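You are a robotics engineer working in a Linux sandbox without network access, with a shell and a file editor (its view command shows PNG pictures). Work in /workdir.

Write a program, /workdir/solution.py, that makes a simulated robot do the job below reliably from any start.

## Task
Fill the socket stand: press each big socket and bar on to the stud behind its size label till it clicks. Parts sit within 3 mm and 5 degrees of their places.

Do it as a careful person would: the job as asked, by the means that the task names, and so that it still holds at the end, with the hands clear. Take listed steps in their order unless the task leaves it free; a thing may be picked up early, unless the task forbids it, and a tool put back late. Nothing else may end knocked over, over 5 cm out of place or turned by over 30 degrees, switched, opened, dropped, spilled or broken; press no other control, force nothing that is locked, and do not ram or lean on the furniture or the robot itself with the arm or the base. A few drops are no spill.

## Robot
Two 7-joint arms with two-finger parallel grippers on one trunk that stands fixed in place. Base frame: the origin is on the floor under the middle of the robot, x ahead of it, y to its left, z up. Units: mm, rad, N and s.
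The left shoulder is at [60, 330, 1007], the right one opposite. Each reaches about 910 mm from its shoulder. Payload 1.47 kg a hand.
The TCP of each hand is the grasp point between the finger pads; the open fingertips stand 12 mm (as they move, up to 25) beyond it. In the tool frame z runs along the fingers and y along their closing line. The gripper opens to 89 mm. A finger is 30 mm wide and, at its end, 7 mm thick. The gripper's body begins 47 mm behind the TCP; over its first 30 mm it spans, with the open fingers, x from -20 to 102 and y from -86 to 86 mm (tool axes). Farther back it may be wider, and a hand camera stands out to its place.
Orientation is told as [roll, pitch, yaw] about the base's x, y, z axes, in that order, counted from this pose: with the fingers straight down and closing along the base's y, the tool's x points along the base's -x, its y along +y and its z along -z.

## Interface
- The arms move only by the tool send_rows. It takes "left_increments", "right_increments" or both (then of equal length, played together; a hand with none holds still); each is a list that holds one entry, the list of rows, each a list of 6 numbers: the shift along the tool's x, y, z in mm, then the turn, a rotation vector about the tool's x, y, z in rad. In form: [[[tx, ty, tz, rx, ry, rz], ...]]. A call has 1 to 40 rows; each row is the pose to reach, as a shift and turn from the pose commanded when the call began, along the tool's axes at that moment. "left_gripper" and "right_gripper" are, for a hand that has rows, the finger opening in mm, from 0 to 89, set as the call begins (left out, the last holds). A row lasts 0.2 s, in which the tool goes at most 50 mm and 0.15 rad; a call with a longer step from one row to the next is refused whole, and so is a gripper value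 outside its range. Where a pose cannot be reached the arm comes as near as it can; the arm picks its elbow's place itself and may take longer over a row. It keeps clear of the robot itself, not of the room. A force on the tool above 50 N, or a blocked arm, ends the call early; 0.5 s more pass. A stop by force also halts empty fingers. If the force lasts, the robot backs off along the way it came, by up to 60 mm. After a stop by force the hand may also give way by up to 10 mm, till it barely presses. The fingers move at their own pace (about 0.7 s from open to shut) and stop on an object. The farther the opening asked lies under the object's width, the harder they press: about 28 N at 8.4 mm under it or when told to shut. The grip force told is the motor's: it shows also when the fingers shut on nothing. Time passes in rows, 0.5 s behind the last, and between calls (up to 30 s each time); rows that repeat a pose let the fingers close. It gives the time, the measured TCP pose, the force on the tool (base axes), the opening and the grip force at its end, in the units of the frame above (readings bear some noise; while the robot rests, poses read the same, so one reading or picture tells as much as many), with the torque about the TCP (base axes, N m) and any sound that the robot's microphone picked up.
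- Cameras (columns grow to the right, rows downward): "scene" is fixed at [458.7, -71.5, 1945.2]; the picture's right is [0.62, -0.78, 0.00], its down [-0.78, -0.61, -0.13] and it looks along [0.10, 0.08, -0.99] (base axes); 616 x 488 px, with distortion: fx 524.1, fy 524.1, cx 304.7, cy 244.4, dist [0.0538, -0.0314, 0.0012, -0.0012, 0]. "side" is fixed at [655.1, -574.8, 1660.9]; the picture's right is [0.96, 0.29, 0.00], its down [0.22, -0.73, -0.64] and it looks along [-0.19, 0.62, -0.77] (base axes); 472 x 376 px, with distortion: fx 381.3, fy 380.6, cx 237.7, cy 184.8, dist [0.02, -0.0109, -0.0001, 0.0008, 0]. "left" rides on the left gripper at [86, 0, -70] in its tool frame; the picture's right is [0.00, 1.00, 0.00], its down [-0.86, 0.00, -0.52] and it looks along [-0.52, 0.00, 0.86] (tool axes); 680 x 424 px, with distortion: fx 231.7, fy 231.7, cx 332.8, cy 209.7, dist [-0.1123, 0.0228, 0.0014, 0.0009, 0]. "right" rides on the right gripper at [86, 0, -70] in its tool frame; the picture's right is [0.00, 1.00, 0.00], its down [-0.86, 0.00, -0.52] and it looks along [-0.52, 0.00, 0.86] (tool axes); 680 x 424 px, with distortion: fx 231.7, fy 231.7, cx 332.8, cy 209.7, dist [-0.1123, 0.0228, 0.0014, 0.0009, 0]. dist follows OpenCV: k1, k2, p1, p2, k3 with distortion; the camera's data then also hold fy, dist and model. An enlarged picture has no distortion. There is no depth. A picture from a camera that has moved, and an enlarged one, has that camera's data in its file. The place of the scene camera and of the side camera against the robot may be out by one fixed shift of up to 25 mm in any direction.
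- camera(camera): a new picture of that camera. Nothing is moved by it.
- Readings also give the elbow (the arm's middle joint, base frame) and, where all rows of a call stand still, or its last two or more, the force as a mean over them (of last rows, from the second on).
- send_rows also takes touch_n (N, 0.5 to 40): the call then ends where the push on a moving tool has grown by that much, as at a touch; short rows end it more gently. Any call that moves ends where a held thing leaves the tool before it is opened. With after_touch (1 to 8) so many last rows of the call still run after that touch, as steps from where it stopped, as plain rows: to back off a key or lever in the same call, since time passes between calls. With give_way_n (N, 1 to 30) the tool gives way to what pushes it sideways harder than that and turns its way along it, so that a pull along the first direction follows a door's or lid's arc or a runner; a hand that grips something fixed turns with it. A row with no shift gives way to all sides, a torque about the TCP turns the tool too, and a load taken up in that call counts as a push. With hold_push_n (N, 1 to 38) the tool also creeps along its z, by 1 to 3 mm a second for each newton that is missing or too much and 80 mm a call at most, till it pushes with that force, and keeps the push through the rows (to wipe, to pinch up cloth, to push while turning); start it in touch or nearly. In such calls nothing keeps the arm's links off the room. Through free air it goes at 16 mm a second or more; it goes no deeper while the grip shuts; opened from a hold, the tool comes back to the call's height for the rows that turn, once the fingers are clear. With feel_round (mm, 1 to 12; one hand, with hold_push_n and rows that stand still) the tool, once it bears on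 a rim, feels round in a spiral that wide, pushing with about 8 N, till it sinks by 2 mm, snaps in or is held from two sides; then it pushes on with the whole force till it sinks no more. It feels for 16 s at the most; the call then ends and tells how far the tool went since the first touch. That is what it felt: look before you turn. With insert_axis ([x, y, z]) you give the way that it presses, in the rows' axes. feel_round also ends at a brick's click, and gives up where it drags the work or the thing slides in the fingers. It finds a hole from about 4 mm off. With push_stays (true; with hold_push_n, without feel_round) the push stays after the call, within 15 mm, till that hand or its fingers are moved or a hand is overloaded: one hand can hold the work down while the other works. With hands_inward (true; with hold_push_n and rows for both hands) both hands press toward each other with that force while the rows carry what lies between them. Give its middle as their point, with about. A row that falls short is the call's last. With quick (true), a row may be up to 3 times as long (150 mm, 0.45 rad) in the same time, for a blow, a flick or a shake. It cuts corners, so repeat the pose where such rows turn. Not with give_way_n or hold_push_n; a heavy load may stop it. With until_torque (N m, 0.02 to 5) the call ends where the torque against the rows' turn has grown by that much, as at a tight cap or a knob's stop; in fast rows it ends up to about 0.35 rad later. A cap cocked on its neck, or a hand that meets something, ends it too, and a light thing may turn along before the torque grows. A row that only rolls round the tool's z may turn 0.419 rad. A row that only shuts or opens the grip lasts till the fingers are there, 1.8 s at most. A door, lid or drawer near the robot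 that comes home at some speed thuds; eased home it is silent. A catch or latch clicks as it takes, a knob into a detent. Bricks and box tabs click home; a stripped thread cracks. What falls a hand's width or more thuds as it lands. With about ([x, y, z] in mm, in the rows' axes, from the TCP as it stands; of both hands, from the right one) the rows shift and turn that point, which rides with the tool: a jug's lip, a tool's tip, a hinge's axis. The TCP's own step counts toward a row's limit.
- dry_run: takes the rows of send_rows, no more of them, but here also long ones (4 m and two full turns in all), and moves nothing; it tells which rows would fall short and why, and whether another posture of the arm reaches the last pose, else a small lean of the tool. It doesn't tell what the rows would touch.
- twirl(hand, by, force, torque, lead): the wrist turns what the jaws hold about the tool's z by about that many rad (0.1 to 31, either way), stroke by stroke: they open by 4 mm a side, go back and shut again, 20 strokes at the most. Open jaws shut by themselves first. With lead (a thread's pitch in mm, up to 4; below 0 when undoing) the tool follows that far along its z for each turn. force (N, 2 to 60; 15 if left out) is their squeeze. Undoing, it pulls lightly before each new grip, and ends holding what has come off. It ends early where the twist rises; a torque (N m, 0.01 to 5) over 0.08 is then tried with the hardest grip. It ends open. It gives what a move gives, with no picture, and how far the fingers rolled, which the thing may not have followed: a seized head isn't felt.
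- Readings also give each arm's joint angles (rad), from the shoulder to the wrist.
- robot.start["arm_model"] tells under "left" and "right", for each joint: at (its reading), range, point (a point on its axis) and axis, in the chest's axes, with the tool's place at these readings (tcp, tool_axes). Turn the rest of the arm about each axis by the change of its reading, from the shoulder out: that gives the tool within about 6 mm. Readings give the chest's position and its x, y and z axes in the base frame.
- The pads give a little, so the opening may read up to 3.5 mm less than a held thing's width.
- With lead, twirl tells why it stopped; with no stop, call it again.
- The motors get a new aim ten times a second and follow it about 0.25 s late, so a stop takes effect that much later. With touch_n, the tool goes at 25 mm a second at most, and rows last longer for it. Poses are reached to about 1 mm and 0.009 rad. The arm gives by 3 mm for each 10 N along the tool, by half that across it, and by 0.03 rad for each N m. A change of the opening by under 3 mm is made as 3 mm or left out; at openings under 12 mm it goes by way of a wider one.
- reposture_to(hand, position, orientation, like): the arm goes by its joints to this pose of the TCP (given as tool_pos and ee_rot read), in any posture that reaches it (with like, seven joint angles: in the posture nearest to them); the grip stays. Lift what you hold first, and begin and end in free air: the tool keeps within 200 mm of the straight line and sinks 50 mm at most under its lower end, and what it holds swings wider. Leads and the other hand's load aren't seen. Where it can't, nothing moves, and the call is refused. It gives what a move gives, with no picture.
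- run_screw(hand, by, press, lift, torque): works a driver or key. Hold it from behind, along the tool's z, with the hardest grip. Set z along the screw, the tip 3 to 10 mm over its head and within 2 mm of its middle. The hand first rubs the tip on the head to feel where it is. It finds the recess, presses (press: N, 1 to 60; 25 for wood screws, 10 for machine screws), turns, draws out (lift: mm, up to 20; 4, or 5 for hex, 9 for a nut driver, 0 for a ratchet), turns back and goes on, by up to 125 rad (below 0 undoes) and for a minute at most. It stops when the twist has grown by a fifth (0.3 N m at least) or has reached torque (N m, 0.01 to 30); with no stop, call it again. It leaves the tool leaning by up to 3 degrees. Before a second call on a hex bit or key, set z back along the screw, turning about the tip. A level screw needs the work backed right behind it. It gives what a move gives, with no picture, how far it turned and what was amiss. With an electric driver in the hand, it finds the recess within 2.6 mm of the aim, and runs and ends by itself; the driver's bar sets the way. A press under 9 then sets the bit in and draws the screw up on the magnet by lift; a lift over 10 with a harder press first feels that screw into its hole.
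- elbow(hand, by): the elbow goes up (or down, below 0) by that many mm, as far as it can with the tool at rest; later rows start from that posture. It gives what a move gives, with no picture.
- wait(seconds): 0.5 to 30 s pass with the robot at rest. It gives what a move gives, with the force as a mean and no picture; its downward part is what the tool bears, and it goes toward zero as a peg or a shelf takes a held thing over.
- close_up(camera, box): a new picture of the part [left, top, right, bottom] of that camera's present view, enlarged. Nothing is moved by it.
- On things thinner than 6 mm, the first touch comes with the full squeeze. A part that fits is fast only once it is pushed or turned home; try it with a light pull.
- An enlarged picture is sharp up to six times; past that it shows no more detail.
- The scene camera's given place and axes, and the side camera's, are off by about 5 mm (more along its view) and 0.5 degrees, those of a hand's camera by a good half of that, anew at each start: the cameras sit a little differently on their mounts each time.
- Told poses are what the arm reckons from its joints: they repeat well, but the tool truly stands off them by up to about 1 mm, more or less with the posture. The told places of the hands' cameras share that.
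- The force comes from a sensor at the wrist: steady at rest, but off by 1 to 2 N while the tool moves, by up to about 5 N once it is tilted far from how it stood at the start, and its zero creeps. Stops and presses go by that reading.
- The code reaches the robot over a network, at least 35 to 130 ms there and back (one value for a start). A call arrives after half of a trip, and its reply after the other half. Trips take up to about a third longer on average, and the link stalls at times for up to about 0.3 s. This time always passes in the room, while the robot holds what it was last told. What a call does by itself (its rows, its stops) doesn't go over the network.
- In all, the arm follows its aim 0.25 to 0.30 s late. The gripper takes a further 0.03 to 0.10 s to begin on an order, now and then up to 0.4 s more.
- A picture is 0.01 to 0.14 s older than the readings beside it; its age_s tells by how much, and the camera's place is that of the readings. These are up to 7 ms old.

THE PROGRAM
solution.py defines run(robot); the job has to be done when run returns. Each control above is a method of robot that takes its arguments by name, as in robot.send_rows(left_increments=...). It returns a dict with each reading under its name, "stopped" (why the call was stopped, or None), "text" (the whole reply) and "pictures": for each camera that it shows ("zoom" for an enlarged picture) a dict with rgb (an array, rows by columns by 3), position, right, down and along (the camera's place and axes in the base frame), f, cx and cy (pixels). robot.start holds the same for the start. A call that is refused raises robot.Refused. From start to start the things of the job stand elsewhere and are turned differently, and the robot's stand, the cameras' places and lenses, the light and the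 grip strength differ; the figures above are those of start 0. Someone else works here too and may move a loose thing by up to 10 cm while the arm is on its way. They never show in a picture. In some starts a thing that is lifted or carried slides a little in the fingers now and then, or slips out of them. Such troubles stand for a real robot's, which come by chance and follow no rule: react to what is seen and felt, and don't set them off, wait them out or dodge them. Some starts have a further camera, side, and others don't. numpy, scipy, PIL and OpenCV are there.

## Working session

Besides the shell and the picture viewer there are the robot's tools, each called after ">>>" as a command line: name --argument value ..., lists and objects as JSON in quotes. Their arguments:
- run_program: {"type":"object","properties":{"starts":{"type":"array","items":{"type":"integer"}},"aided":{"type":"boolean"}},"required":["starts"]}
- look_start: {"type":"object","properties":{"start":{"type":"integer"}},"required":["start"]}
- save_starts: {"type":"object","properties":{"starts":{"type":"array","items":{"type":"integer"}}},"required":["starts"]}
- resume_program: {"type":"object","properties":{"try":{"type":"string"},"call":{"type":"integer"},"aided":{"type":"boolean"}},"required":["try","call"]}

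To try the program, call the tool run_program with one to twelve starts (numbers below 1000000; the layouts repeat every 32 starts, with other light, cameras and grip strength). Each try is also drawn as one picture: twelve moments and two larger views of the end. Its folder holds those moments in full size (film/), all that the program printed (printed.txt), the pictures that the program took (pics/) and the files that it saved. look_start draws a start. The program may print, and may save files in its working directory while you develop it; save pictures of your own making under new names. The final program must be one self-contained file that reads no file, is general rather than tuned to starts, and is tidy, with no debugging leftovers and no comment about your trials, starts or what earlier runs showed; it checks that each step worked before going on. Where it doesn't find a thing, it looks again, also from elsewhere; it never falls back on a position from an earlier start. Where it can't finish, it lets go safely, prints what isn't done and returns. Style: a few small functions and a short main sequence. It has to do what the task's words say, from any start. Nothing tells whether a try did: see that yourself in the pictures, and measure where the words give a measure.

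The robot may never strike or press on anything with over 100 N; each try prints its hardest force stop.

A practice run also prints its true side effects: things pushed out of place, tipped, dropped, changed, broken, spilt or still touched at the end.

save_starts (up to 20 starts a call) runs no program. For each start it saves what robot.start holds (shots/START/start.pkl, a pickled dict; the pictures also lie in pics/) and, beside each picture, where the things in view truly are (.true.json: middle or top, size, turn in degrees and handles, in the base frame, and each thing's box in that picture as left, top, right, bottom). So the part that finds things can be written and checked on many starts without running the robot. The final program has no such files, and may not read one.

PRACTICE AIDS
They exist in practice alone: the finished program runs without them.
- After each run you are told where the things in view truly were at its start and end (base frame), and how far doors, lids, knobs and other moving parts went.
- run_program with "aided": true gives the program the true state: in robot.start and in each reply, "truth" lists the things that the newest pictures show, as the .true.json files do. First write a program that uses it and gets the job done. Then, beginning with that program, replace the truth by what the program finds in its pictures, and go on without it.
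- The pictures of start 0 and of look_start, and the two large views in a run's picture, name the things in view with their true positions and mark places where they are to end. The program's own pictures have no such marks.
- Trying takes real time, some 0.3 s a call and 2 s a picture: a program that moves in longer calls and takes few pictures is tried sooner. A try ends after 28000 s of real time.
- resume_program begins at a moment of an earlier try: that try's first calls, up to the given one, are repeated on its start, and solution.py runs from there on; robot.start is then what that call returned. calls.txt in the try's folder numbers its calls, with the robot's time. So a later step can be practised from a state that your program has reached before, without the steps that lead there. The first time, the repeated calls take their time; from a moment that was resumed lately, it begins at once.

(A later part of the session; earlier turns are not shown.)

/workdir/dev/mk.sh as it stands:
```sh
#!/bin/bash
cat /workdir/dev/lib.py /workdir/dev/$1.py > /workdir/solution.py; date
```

View /workdir/tmp/m.png

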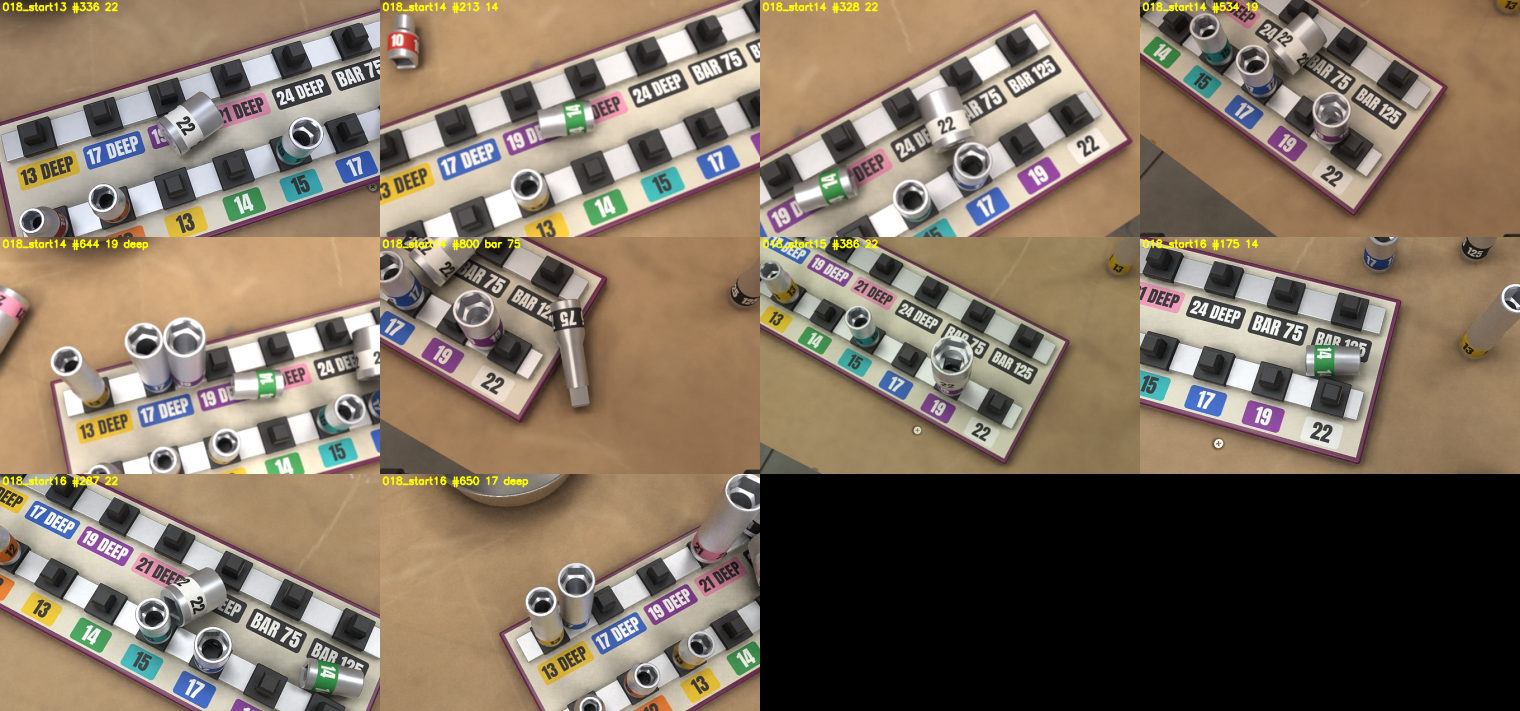

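```bash
cd /workdir; ls; wc -l src/*; cat mk.sh; cat src/a_head.py
```

```text
__pycache__
dev
mk.sh
pics
runs
shots
solution.py
src
src_v015
start0
tmp
  113 src/a_head.py
  258 src/b_see.py
  300 src/c_arm.py
  556 src/d_job.py
  109 src/z_debug.py
 1336 total
#!/bin/sh
cd /workdir; cat src/a_head.py src/b_see.py src/c_arm.py src/d_job.py > solution.py
[ "$1" = final ] || cat src/z_debug.py $1 >> solution.py
python3 -m py_compile solution.py && wc -l solution.py
"""Fills the socket stand: finds each socket and bar, stands it up if it lies, and presses it on its stud.

Lengths are in mm and angles in degrees. A hand's pose is (x, y, z, yaw, pitch): yaw is the compass
direction of its camera side, and a positive pitch points the fingers that way.
"""
import re
from dataclasses import dataclass, replace

import cv2
import numpy as np
from scipy.optimize import least_squares
from scipy.spatial.transform import Rotation

UP = np.array([0., 0., 1.])

# The stand in its own frame: x along the rows, y from label to stud, z above the bench.
STAND_HALF = (186, 66)
LABEL_Z, SEAT_Z, STUD_Z = 12, 20, 33
ROWS = (-26.7, 41.3)
LABEL_TO_STUD = 24.8

WOOD = np.float32((165, 135, 100))     # the bench's colour, until a camera has measured it
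# Colour of a size band, as shares of red, green and blue relative to the bench's colour.
COLOURS = dict(red=(.53, .22, .25), orange=(.51, .33, .16), yellow=(.44, .42, .14), green=(.2, .48, .32),
               teal=(.13, .39, .48), blue=(.15, .26, .59), purple=(.315, .185, .5), pink=(.36, .255, .385))


@dataclass(eq=False)
class Part:
    """A socket or bar. Its foot is the middle of its drive end, and its axis points away from that."""
    name: str
    colour: str
    length: float
    radius: float
    top_radius: float
    shoulder: float         # how far from the foot it keeps its full radius
    stud: tuple
    foot: np.ndarray = None
    axis: np.ndarray = None
    yaw: float = 0.         # direction of a flat of its square drive
    seated: bool = False
    astray: bool = False    # fallen on to the stand or against something
    setbacks: int = 0
    waited: int = 0
    relays: int = 0

    def __post_init__(self):
        self.label = np.array([self.stud[0], self.stud[1] - LABEL_TO_STUD, LABEL_Z])
        self.label_half = 14 if self.length < 50 else 22
        self.is_bar = self.name.startswith('bar')
        self.rim = 6.5 if self.is_bar else self.top_radius
        self.droop = 3.5 / (self.length - self.shoulder) if self.is_bar else 0     # its slope when it lies
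        self.doubted = []       # where a closer look did not find it

    @property
    def upright(self):
        return self.axis[2] > .7

    def radius_at(self, s):
        return np.interp(s, [self.shoulder, self.shoulder + 5], [self.radius, self.top_radius])


class Setback(Exception):
    """A step did not go as planned."""


class Blocked(Exception):
    """A step cannot be planned as things stand."""


def socket_set():
    short = [(10, 'red', 11, 7.5), (12, 'orange', 11, 8.8), (13, 'yellow', 11, 9.4), (14, 'green', 11, 10),
             (15, 'teal', 11, 10.8), (17, 'blue', 12, 12), (19, 'purple', 13, 13), (22, 'white', 15, 15)]
    tall = [('13 deep', 'yellow', 77, 11, 9.7, 34), ('17 deep', 'blue', 77, 12, 12, 77),
            ('19 deep', 'purple', 77, 13, 13, 77), ('21 deep', 'pink', 77, 14, 14, 77),
            ('24 deep', 'black', 77, 16, 16, 77), ('bar 75', 'black', 75, 11, 8.3, 25),
            ('bar 125', 'black', 125, 11, 8.3, 25)]
    return ([Part(str(size), colour, 38, radius, top, 22, (44 * k - 154, ROWS[0]))
             for k, (size, colour, radius, top) in enumerate(short)]
            + [Part(*row, (50 * k - 150, ROWS[1])) for k, row in enumerate(tall)])


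def wrap(angle, period=360):
    return (angle + period / 2) % period - period / 2


def heading(yaw):
    yaw = np.radians(yaw)
    return np.stack([np.cos(yaw), np.sin(yaw), 0 * yaw], -1)


def azimuth(v):
    return np.degrees(np.arctan2(v[..., 1], v[..., 0]))


def unit(v):
    return v / (np.linalg.norm(v, axis=-1, keepdims=True) + 1e-9)


def lattice(*ranges):
    """All combinations of the given values, along the last axis."""
    return np.stack(np.meshgrid(*ranges, indexing='ij'), -1).astype(float)


def placed(frame, points):
    """Points given in the frame (x, y, z, yaw), in base coordinates."""
    return np.asarray(points, float) @ np.array([heading(frame[3]), heading(frame[3] + 90), UP]) + frame[:3]


def outline(frame, half, middle=(0, 0)):
    """The corners of a rectangle that is given in the frame."""
    return placed(frame, np.array([[1, 1, 0], [1, -1, 0], [-1, -1, 0], [-1, 1, 0]]) * (*half, 0) + (*middle, 0))
```

```bash
cd /workdir; cat src/b_see.py
```

```text
# ---------------------------------------------------------------- seeing

class View:
    """An undistorted picture, with its camera's place corrected by the mount (shift, rotation vector)."""

    def __init__(self, picture, mount=np.zeros(6), wood=WOOD):
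        self.picture, self.maps = picture, {}
        self.rgb = picture['rgb'].astype(np.float32) + 1
        pixels = self.rgb[::4, ::4].reshape(-1, 3)
        bare = np.ptp(np.log(pixels / wood), axis=1) < .13
        self.relative = self.rgb / (np.median(pixels[bare], 0) if bare.mean() > .03 else wood)
        self.remount(mount)

    def remount(self, mount):
        axes = np.array([self.picture[name] for name in ('right', 'down', 'along')])
        self.eye = self.picture['position'] + mount[:3] @ axes
        self.axes = Rotation.from_rotvec(mount[3:], degrees=True).as_matrix() @ axes
        return self

    def project(self, points):
        seen = (points - self.eye) @ self.axes.T
        return seen[..., :2] / np.maximum(seen[..., 2:], 1) * self.picture['f'] + (self.picture['cx'], self.picture['cy'])

    def shows(self, points):
        pixel = self.project(points)
        return ((pixel > 5) & (pixel < np.array(self.rgb.shape[1::-1]) - 5)).all(-1)

    def sample(self, image, points):
        """The image's values at a two-dimensional array of points; NaN outside the picture."""
        return cv2.remap(image, self.project(points).astype(np.float32), None, cv2.INTER_LINEAR,
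                         borderValue=(np.nan,) * 3)

    def likeness(self, kind):
        """How much each pixel looks like bench, metal or a band's colour, from 0 to 1."""
        if kind not in self.maps:
            light = self.relative.mean(2)
            shares = self.relative / (3 * light[..., None])
            if kind == 'bench':
                like = np.minimum(2 - np.linalg.norm(shares - 1 / 3, axis=2) / .025, 5 * light - 2)
            elif kind == 'metal':
                like = (shares[..., 2] - shares[..., 0]) / .16
            elif kind == 'black':
                like = (.65 - light) / .35
            elif kind == 'white':   # told by its black digits
                size = round(self.picture['f'] / 75) | 1
                paper = cv2.morphologyEx(light, cv2.MORPH_CLOSE, np.ones((size, size)))
                plain = (paper > .5) & (np.abs(shares[..., 1] - .325) < .04) & (shares[..., 2] > .28)
                like = 3 * cv2.GaussianBlur(np.maximum(.9 - light / paper, 0) * plain, None, size / 3.5)
            else:
                greys = np.linspace((.333, .333, .333), (.257, .313, .43), 5)
                near = {name: 1 - np.linalg.norm(shares - np.float32(colour), axis=2)
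                        / np.linalg.norm(greys - colour, axis=1).min() for name, colour in COLOURS.items()}
                nearest = np.max(list(near.values()), 0)
                self.maps.update({name: np.float32(np.clip(1.15 * like, 0, 1) * np.where(like < nearest, .3, 1))
                                  for name, like in near.items()})
                return self.maps[kind]
            self.maps[kind] = np.clip(like, 0, 1).astype(np.float32)
        return self.maps[kind]


class Change(View):
    """A view that shows only what an earlier one from the same place did not, and nothing of the given parts."""

    def __init__(self, view, earlier, level, hidden):
        vars(self).update(vars(view), view=view)
        pixels = lattice(*map(np.arange, view.rgb.shape[:2]))[..., ::-1] - (view.picture['cx'], view.picture['cy'])
        rays = pixels / view.picture['f'] @ view.axes[:2] + view.axes[2]
        before = earlier.sample(earlier.relative, view.eye + rays * (level - view.eye[2]) / rays[..., 2:])
        low, high = cv2.erode(before, np.ones((3, 3))), cv2.dilate(before, np.ones((3, 3)))
        self.changed = np.clip(np.log(np.maximum(low / view.relative, view.relative / high)).max(2) / .2 - .5, 0, 1)
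        for points in hidden:
            cv2.fillConvexPoly(self.changed, cv2.convexHull(np.int32(view.project(points))), np.nan)

    def likeness(self, kind):
        return self.changed if kind == 'metal' else self.changed * self.view.likeness(kind)


def edges(part, upright, width, count):
    """A part's visible edges as (likeness, points just inside, points just outside).

    Their x points towards the camera and their z along the part.
    """
    def arc(radius, s, half):
        return heading(np.linspace(-half, half, count)) * radius + s * UP

    def flanks(start, end, grow):
        s = np.repeat(np.linspace(start, end, count // 2), 2)
        return np.c_[0 * s, (part.radius_at(s) + grow) * np.resize([1, -1], len(s)), s]

    def band(grow):
        along = grow * (1.5 if upright else 1)
        return np.vstack([arc(part.radius, 6 - along, 55), arc(part.radius, 20 + along, 55), flanks(9, 17, grow)])

    def ends(grow):
        return np.vstack([arc(part.radius, -grow, 40), arc(part.rim, part.length + grow, 40)])

    found = [(part.colour, band(-width), band(width))]
    if part.colour == 'white':
        found = [('white', arc(part.radius, 13, 45), arc(part.radius, 2, 45))]
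    if upright:
        return found + [('metal', *(arc(part.rim + grow, part.length, 180 - 180 / count) for grow in (-width, width)))]
    return found + [('metal', *(flanks(23, part.length - (15 if part.is_bar else 3), grow - .7) for grow in (-width, width))),
                    ('metal', ends(-1.3 * width), ends(1.3 * width))]


def match(views, part, feet, axes, width, count=8):
    """How well the views show the part at each of the poses: the geometric mean of its edges' contrasts."""
    model = edges(part, axes[0, 2] > .7, width, count)
    total, weight = np.full((len(model), len(feet)), .02), np.full((len(model), len(feet)), .1)
    for view in views:
        seen = np.flatnonzero(view.shows(feet + 13 * axes))
        if not len(seen):
            continue
        foot, axis = feet[seen], axes[seen]
        side = np.cross(axis, unit(view.eye - foot))
        slant = np.clip(np.linalg.norm(side, axis=1) / .3 - .7, 0, 1)
        frames = np.stack([np.cross(unit(side), axis), unit(side), axis], 1)
        for k, (kind, inner, outer) in enumerate(model):
            inside, outside = (view.sample(view.likeness(kind), foot[:, None] + points @ frames)
                               for points in (inner, outer))
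            contrast = inside - outside
            trust = np.isfinite(contrast).mean(1) * (1 if kind == 'metal' else slant ** 2)
            total[k, seen] += trust * np.nan_to_num(contrast).mean(1)
            weight[k, seen] += trust
    return np.maximum(total / weight, .01).prod(0) ** (1 / len(model))


def climb(score, start, spread, widths):
    """Maximises score(candidates, width) by random search in a shrinking range; gives (value, best)."""
    random, best = np.random.default_rng(0), start
    for step, width in enumerate(widths):
        tries = best + random.normal(size=(40 * np.count_nonzero(spread), len(best))) * spread * .65 ** step
        tries[0] = best
        best = tries[np.argsort(-score(tries, width))[:3]].mean(0)
    return score(best[None], widths[-1])[0], best


def combine(places, *ranges):
    """Each of the places with each combination of the further values."""
    rest = lattice(*ranges).reshape(-1, len(ranges))
    return np.c_[np.repeat(places, len(rest), 0), np.tile(rest, (len(places), 1))]


def standing(places, bench):
    """Spots of a part that stands at the places. A spot is the middle of its band, and its axis' heading and slope."""
    return combine(places, [bench + 13], [0], [90])


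def lying(part, places, bench, headings=np.arange(0, 360, 15)):
    return combine(places, [bench + part.radius + (part.shoulder - 13) * part.droop], headings, [-np.degrees(part.droop)])


def sightings(views, part, spots, widths, most):
    """The best few separate poses of a part near the spots, as (score, part, foot, axis)."""
    def poses(tries):
        slopes = np.radians(tries[:, 4:])
        axes = heading(tries[:, 3]) * np.cos(slopes) + UP * np.sin(slopes)
        return tries[:, :3] - 13 * axes, axes

    def score(tries, width):
        return match(views, part, *poses(tries), width, 8 if len(tries) > 200 else 16)

    found = []
    values = np.array([value for first in range(0, len(spots), 9000) for value in score(spots[first:first + 9000], 2.5)])
    while len(found) < most and values.max(initial=0) > .1:
        start = spots[values.argmax()]
        values[np.linalg.norm(spots[:, :2] - start[:2], axis=1) < 15] = 0
        value, best = climb(score, start, (np.ptp(spots, axis=0) > 0) * (2, 2, 2, 6, 6), widths)
        (foot,), (axis,) = poses(best[None])
        found.append((value * (1 if axis[2] > .7 else .75), part, foot, axis))
    return found


def overhead(views, kind, points, blur=0):
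    """A map of a likeness at the points, averaged over the views that show them."""
    layers = np.array([view.sample(cv2.GaussianBlur(view.likeness(kind), None, blur + .1), points) for view in views])
    return np.nansum(layers, 0) / np.maximum(np.isfinite(layers).sum(0), 1)


def core(part, foot, axis):
    return foot + np.linspace(6, part.length - 6, 12)[:, None] * axis


def overlap(a, b):
    """Whether two (part, foot, axis) would fill the same space."""
    return np.linalg.norm(core(*a)[:, None] - core(*b), axis=2).min() < 16


def read_digits(view, part, foot, axis):
    """The direction of a flat of an upright part's square, from the digits printed over each, and how sure it is."""
    angles = azimuth(view.eye - foot) + np.arange(-60, 61)
    tilt = Rotation.from_rotvec(np.cross(UP, axis))
    points = foot + tilt.apply(heading(angles)) * part.radius + np.linspace(7, 19, 25)[:, None, None] * axis
    band = np.nan_to_num(view.sample(np.log(view.rgb.mean(2)), points))
    ink = np.abs(band - cv2.blur((band[:1] + band[-1:]) / 2, (21, 1))).max(0)
    ink = np.minimum(ink, np.percentile(ink, 75))
    tries = lattice(np.arange(0, 90, .5), np.arange(16, 36, 2)).reshape(-1, 2)
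    blocks = np.clip((tries[:, 1:] - np.abs(wrap(angles - tries[:, :1], 90))) / 3 + .5, 0, 1)
    fit = unit(blocks - blocks.mean(1, keepdims=True)) @ unit(ink - ink.mean())
    return tries[fit.argmax(), 0] + .5, fit.max()


def bench_colour(views, stand):
    """The bench's colour in these views, taken from round the stand."""
    patch = lattice(np.arange(-260, 261, 8), np.arange(-80, 111, 8), [0])[:, :, 0]
    outside = (np.abs(patch[..., :2]) > np.array(STAND_HALF) + 12).any(-1)
    return np.nanmedian(np.vstack([view.sample(view.rgb, placed(stand, patch))[outside] for view in views]), 0)


def rough_stand(view, parts, near, reach, yaws):
    """The stand's frame to a few mm, by matching a drawing of it within reach of a point."""
    drawing = np.full((124, 44, 3), (1.3, 1.5, 1.8), np.float32)
    x, y = np.moveaxis(lattice(np.arange(-184.5, 186, 3), np.arange(-64.5, 66, 3)), 2, 0)
    for part in parts:
        paint = {'black': .7, 'white': 1.5}.get(part.colour) or 3.3 * np.array(COLOURS[part.colour])
        drawing[(abs(x - part.label[0]) < part.label_half) & (abs(y - part.label[1]) < 9)] = paint
        drawing[(abs(x - part.stud[0]) < 12) & (abs(y - part.stud[1]) < 12)] = .35
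    drawing[(abs(x) > 183) | (abs(y) > 63)] = (.7, .35, .7)
    area = lattice(*(np.arange(1.5 - half - reach, half + reach, 3) for half in STAND_HALF), [LABEL_Z])[:, :, 0]
    found = []
    for yaw in yaws:
        seen = np.nan_to_num(view.sample(view.relative, placed([*near[:3], yaw], area)), nan=1)
        fit = cv2.matchTemplate(seen, drawing, cv2.TM_CCOEFF_NORMED)
        shift = 3 * np.array(np.unravel_index(fit.argmax(), fit.shape)) - reach
        found.append((fit.max(), np.r_[placed([*near[:3], yaw], [*shift, 0]), yaw]))
    return max(found, key=lambda f: f[0])


def find_labels(view, parts, stand, reach=6):
    """Pairs of a label's middle in the stand's frame and the pixel where the view shows it, found by its edges."""
    ink, pairs = view.rgb.min(2), []
    shifts = lattice(*[np.arange(-reach, reach + .1, .25)] * 2, [0]).reshape(-1, 1, 3)
    for part in parts:
        half = part.label_half
        sides = np.array([[(x, y, 0) for y in np.linspace(-6, 4, 8)] for x in (-half, half)]
                         + [[(x, -9, 0) for x in np.linspace(3 - half, half - 3, 8)]]) + part.label
        outward = np.array([[(-.7, 0, 0)], [(.7, 0, 0)], [(0, -.7, 0)]])
        if part.colour in ('white', 'pink') or not view.shows(placed(stand, sides)).all():
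            continue
        paper, paint = (view.sample(ink, placed(stand, shifts + (sides + way * outward).reshape(-1, 3))) for way in (1, -1))
        steps = np.nan_to_num((paper - paint) / (paper + paint + 20)).clip(1e-3).reshape(-1, 3, 8)
        fit = np.exp(np.log(steps).mean((1, 2)))
        best = shifts[fit.argmax(), 0]
        peak = (fit > .85 * fit.max()) & (np.abs(shifts[:, 0] - best).max(1) < 1)
        inside = placed(stand, sides - 1.6 * outward + best)
        colours = {name: np.nan_to_num(view.sample(view.likeness(name), inside)).mean() for name in [*COLOURS, 'black']}
        if fit.max() > .07 and np.abs(best).max() < reach and max(colours, key=colours.get) == part.colour:
            pairs.append((part.label, view.project(placed(stand, part.label + shifts[peak, 0].mean(0)))))
    return pairs


def label_errors(view, pairs, stand):
    """By how many mm each label is seen off the place that this frame of the stand gives it."""
    points = placed(stand, [label for label, _ in pairs])
    scale = np.linalg.norm(points - view.eye, axis=1, keepdims=True) / view.picture['f']
    return ((view.project(points) - [pixel for _, pixel in pairs]) * scale).ravel()
```

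```bash
cd /workdir; cat src/c_arm.py
```

```text
# ---------------------------------------------------------------- the arm

REACH = 643         # from the shoulder to the wrist
NATURAL = [0, 0, 0, 1.6, 0, 1.6, 0]
CAMERA_AT = np.array([86., 0., -70.])
CAMERA_AXES = np.array([[0, 1, 0], [-.8554, 0, -.518], [-.518, 0, .8554]])


def tool_axes(poses):
    """The tool's x, y and z as the columns of a matrix, for each pose."""
    poses = np.asarray(poses, float)
    angles = np.stack([-poses[..., 4], poses[..., 3]], -1)
    return Rotation.from_euler('yz', angles, degrees=True).as_matrix() * (1, -1, -1)


def raised(poses, by):
    return poses + np.array([0, 0, by, 0, 0])


def eye_poses(eyes, yaws, pitch):
    """The hand's poses that put its camera at the given places."""
    poses = np.c_[eyes, yaws, np.full(len(eyes), pitch, float)]
    poses[:, :3] -= tool_axes(poses) @ CAMERA_AT
    return poses


class Arm:
    def __init__(self, robot, side):
        self.robot, self.side, self.reading = robot, side, robot.start
        sign = 1 if side == 'left' else -1
        self.shoulder = np.array([60., 330 * sign, 1007])
        self.rest = np.array([360., 480 * sign, 1180, 0, 0])
        self.lens = robot.start['pictures'][side]
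        self.mount = np.zeros(6)    # the camera's error, found by calibration
        self.wood = WOOD
        self.stand = None           # the stand's frame as this arm sees it
        self.gap, self.clicked = 89, False
        tcp = np.array(self.reading[side + '_tool_pos'])
        self.pose = np.r_[tcp, self.bearing(tcp) + sign * np.degrees(self.joints()[6]), 0]
        self.settle()

    def bearing(self, points):
        return azimuth(points[..., :2] - self.shoulder[:2])

    def unwound(self, poses):
        """The same poses, each with the yaw that lies within the wrist's range."""
        poses = np.array(poses, float)
        bearing = self.bearing(poses)
        poses[..., 3] = bearing + wrap(poses[..., 3] - bearing)
        return poses

    def wrist(self, poses):
        """Where the forearm ends: 247 mm behind the TCP and 76 mm to the shoulder's side."""
        along = tool_axes(poses)[..., 2]
        flange = poses[..., :3] - 247 * along
        back = self.shoulder - flange
        return flange + 76 * unit(back - (back * along).sum(-1, keepdims=True) * along)

    def forearm_roll(self, poses):
        """How far the forearm must roll to point the hand, with the elbow straight up."""
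        wrist = self.wrist(poses) - self.shoulder
        span, out = np.linalg.norm(wrist, axis=-1), heading(azimuth(wrist))
        slope = np.arcsin(wrist[..., 2] / span) - np.arccos(np.minimum((span ** 2 + 34700) / (702 * span), 1)) - .22
        along = tool_axes(poses)[..., 2]
        under = (along * out).sum(-1) * np.sin(slope) - along[..., 2] * np.cos(slope)
        return np.degrees(np.arctan2(np.abs(np.cross(out, along)[..., 2]), under))

    def strain(self, poses):
        """How awkward each pose is for the arm; infinite beyond its reach."""
        span = np.linalg.norm(self.wrist(poses) - self.shoulder, axis=-1)
        twist = np.abs(poses[..., 3] - self.bearing(poses))
        cost = ((twist / 110) ** 2 + (np.maximum(self.forearm_roll(poses) - 70, 0) / 25) ** 2
                + (np.maximum(span - 590, 0) / 35) ** 2 + (np.maximum(330 - span, 0) / 50) ** 2)
        return np.where((span < REACH) & (twist < 150), cost, np.inf)

    def joints(self):
        return self.reading[self.side + '_joint angles']

    def cramped(self):
        """Whether the joints have wandered from their natural posture."""
        return abs(self.joints()[2]) > 1 or abs(self.joints()[4]) > 2 or self.joints()[5] < 0

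    def lift_elbow(self):
        """Brings the elbow back up where it has swung aside."""
        for limit in (.45, .6, .75):
            if abs(self.joints()[2]) > limit:
                self.reading = self.call('elbow', hand=self.side, by=150)
                self.settle()

    def eased(self, poses):
        """The same poses, drawn towards the shoulder as far as is needed to reach them."""
        wrist = self.wrist(poses) - self.shoulder
        excess = np.hypot(wrist[:, 0], wrist[:, 1]) - np.sqrt(np.maximum(REACH ** 2 - wrist[:, 2] ** 2, 0))
        return poses - np.c_[np.maximum(excess, 0)[:, None] * unit(wrist[:, :2]), np.zeros((len(poses), 3))]

    def measured_axes(self):
        return Rotation.from_euler('xyz', self.reading[self.side + '_ee_rot']).as_matrix() * (-1, 1, -1)

    def measured(self):
        axes = self.measured_axes()
        yaw = self.pose[3] + wrap(azimuth(axes[:, 1]) + 90 - self.pose[3])
        return np.r_[self.reading[self.side + '_tool_pos'], yaw, np.degrees(np.arctan2(axes[2, 0], -axes[2, 2]))]

    def settle(self):
        """Counts the next rows from where the hand is, as the robot does after a stop."""
        self.pose, self.axes = self.measured(), self.measured_axes()

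    def force(self):
        return np.array(self.reading[self.side + '_contact_force'])

    def opening(self):
        return self.reading[self.side + '_finger_gap']

    def call(self, name, **arguments):
        reply = getattr(self.robot, name)(**arguments)
        self.clicked |= bool(re.search('snap|click', str(reply.get('heard'))))
        return reply

    def rows(self, poses):
        turns = Rotation.from_matrix(self.axes.T @ tool_axes(poses)).as_rotvec()
        return {self.side + '_increments': [np.c_[(poses[:, :3] - self.pose[:3]) @ self.axes, turns].tolist()]}

    def steps(self, goals, stride, turn):
        poses = [self.pose]
        for goal in np.atleast_2d(goals):
            way = goal - poses[-1]
            count = int(max(np.linalg.norm(way[:3]) / stride, np.hypot(*way[3:]) / turn)) + 1
            poses.extend(np.linspace(poses[-1], goal, count + 1)[1:])
        return np.array(poses[1:])

    def reaches(self, goals):
        poses = self.steps(goals, 400, 80)
        return 'every row is in reach' in self.call('dry_run', **self.rows(poses))['text']

    def move(self, goals, stride=38, gap=None, **options):
        """Goes straight through the poses, stride mm a row; gives the reason if it was stopped on the way."""
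        if gap is not None:
            self.gap = options[self.side + '_gripper'] = float(np.clip(gap, 0, 89))
        poses = self.eased(self.steps(goals, stride, 7.5))
        for first in range(0, len(poses), 20):
            rows = np.pad(poses[first:first + 20], ((0, 2), (0, 0)), 'edge')
            self.reading = self.call('send_rows', **self.rows(rows), **options)
            self.pose, self.axes = rows[-1], tool_axes(rows[-1])
            short = np.linalg.norm(self.measured()[:3] - self.pose[:3]) > 5 + np.linalg.norm(self.force())
            stopped = self.reading['stopped'] or ('out of reach' if short else None)
            if stopped:
                self.settle()
                return stopped
            if stride > 10 and len(poses) > 3:
                self.lift_elbow()
        return None

    def go(self, goals, **options):
        stopped = self.move(goals, **options)
        if stopped:
            raise Setback(f'the {self.side} arm was stopped: {stopped}')

    def rise(self, height):
        if self.pose[2] < height:
            self.go(raised(self.pose, height - self.pose[2]))

    def park(self, height):
        self.move(raised(self.pose, max(height - self.pose[2], 0)))
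        if self.move(self.rest) or self.cramped():
            self.reading = self.call('reposture_to', hand=self.side, position=self.rest[:3].tolist(),
                                     orientation=[0, 0, np.pi], like=NATURAL)
            self.pose = self.rest
            self.settle()

    def holding(self):
        return self.gap == 0 and self.opening() > 6

    def set_gap(self, gap):
        return self.move(self.pose, gap=gap)

    def look(self, point, zoom):
        """An enlarged picture round a point."""
        pose, lens = self.measured(), self.lens
        ray = CAMERA_AXES @ ((point - pose[:3]) @ tool_axes(pose) - CAMERA_AT)
        matrix = np.array([[lens['f'], 0, lens['cx']], [0, lens['f'], lens['cy']], [0, 0, 1]])
        pixel = cv2.projectPoints(ray[None], np.zeros(3), np.zeros(3), matrix, np.array(lens['dist'], float))[0].ravel()
        size = np.array(lens['rgb'].shape[1::-1])
        half = size / 2 / zoom
        pixel = np.clip(pixel, half, size - half)
        box = np.r_[pixel - half, pixel + half].round().astype(int).tolist()
        return View(self.call('close_up', camera=self.side, box=box)['pictures']['zoom'], self.mount, self.wood)


@dataclass
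class Grip:
    """How a part sits in a hand that is at yaw 0 and at this pitch."""
    foot: np.ndarray    # from the TCP
    axis: np.ndarray
    turn: float         # the part's yaw less the hand's
    pitch: float

    @classmethod
    def of(cls, part, pose):
        back = Rotation.from_euler('z', -pose[3], degrees=True)
        return cls(back.apply(part.foot - pose[:3]), back.apply(part.axis), part.yaw - pose[3], pose[4])

    def levelled(self, upright):
        """The same grip, told at the pitch that makes the part stand upright or lie flat."""
        lean = np.degrees(np.arctan2(self.axis[0], self.axis[2]))
        by = lean if upright else lean - 90 * np.sign(lean) if abs(self.axis[1]) < .7 else 0
        turn = Rotation.from_euler('y', -by, degrees=True)
        return Grip(turn.apply(self.foot), turn.apply(self.axis), self.turn, self.pitch + by)

    def width(self, part):
        return part.length if abs(self.axis[1]) > .7 else 2 * part.radius

    def poses(self, feet, yaws):
        """The hand's poses that bring the part's foot to the given places."""
        yaws = np.asarray(yaws, float)
        offsets = self.foot[0] * heading(yaws) + self.foot[1] * heading(yaws + 90) + self.foot[2] * UP
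        return np.c_[feet - offsets, yaws, np.full(len(yaws), self.pitch)]

    def points(self, part):
        """Points on the hand and the part, in the tool's axes."""
        ring = np.array([[0, 0, 0], [1, 0, 0], [-1, 0, 0], [0, 1, 0], [0, -1, 0], [0, 0, -1]]) * part.radius
        line = self.foot + np.linspace(0, part.length, 6)[:, None] * self.axis
        points = (line[:, None] + ring[:5 if self.axis[2] > .7 else 6]).reshape(-1, 3)
        return np.vstack([hand_points(self.width(part)), points @ tool_axes([0, 0, 0, 0, self.pitch])])


# ---------------------------------------------------------------- keeping clear

def fingertip(gap):
    """How far the fingers reach beyond the TCP."""
    return 25 - ((gap - 16) / 20) ** 2


def hand_points(gap):
    """Points on the fingers, their links, the gripper's body and the camera, in the tool's axes."""
    inner = gap / 2
    tip = fingertip(gap - 12)
    link = np.linspace((inner + 15, tip - 47), (59 + gap / 3, -48), 5)
    finger = np.vstack([lattice([-15, -7, 0, 7, 15], [inner, inner + 7], tip - np.array([0, 15, 30, 42])).reshape(-1, 3),
                        lattice([-9, 0, 9], [inner + 15], [tip - 11, tip - 29]).reshape(-1, 3),
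                        *(np.c_[np.full(5, x), link] for x in (-8, 8))])
    body = [lattice([-20, 0, 20], np.linspace(-55, 55, 8), [-47]), lattice([-30, 30], np.linspace(-55, 55, 8), [-80, -115]),
            lattice(np.linspace(40, 102, 5), [-16, 0, 16], [-66]), lattice([118], [-16, 0, 16], [-88])]
    return np.vstack([finger, finger * (1, -1, 1), *(points.reshape(-1, 3) for points in body)])


CORNER = np.array([200, -800])      # of all maps of the bench, which have 1 mm a cell
MAP_SIZE = (800, 1600)


def look_up(chart, points):
    cells = np.clip((points[..., :2] - CORNER).round().astype(int), 0, np.array(MAP_SIZE) - 1)
    return chart[cells[..., 0], cells[..., 1]]


def disc(radius):
    return cv2.getStructuringElement(cv2.MORPH_ELLIPSE, (2 * radius + 1,) * 2)


def distances(mask):
    """How far each cell of a map is from the nearest one outside the mask."""
    return cv2.distanceTransform(np.uint8(mask), cv2.DIST_L2, 3)


class Terrain:
    """Heights of all that is on the bench, grown by several margins."""
    MARGINS = (1, 3, 5, 8, 12)
    COSTS = np.array([np.inf, 12, 4, 1.5, .5, 0])

    def __init__(self, heights, bench):
        self.bench, self.heights = bench, heights
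        self.layers = [np.where(layer > 0, layer + margin, 0) for margin in self.MARGINS
                       for layer in [cv2.dilate(heights, disc(margin))]]
        self.wide = cv2.dilate(heights, np.ones((101, 101)))

    def overlaps(self, arm, poses, points, layer):
        """By how much the hand or the wrist would have to rise at each pose to clear a layer."""
        axes = tool_axes(poses)
        hand = poses[:, None, :3] + points @ axes.transpose(0, 2, 1)
        wrist = arm.wrist(poses)
        links = np.stack([poses[:, :3] - 150 * axes[..., 2], poses[:, :3] - 220 * axes[..., 2], wrist,
                          *(wrist + out * unit(arm.shoulder + 200 * UP - wrist) for out in (80, 160))], 1)
        return [self.bench + np.maximum((look_up(chart, hand) - hand[..., 2]).max(1),
                                        (look_up(self.wide, links) + 55 - links[..., 2]).max(1)) for chart in layer]

    def crowding(self, arm, poses, points):
        """How close things are to the hand at each pose, as a cost; infinite where it would touch."""
        return self.COSTS[(np.array(self.overlaps(arm, poses, points, self.layers)) < -.5).sum(0)]

    def route(self, arm, start, goal, points):
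        """Poses that go up, over all things on the way, and down to the goal."""
        way = np.linspace(start, goal, 80)
        level = (way[:, 2] + self.overlaps(arm, way, points, self.layers[-1:])[0]).max() + 8
        return np.array([raised(start, max(level - start[2], 0)), raised(goal, max(level - goal[2], 0)), goal])

    def hides(self, eyes, point):
        """Whether something stands between the point and each of the eyes."""
        rays = point + np.linspace(0, 1, 100)[:, None, None] * (eyes - point)
        return (look_up(self.layers[1], rays) + self.bench > rays[..., 2]).any(0)
```

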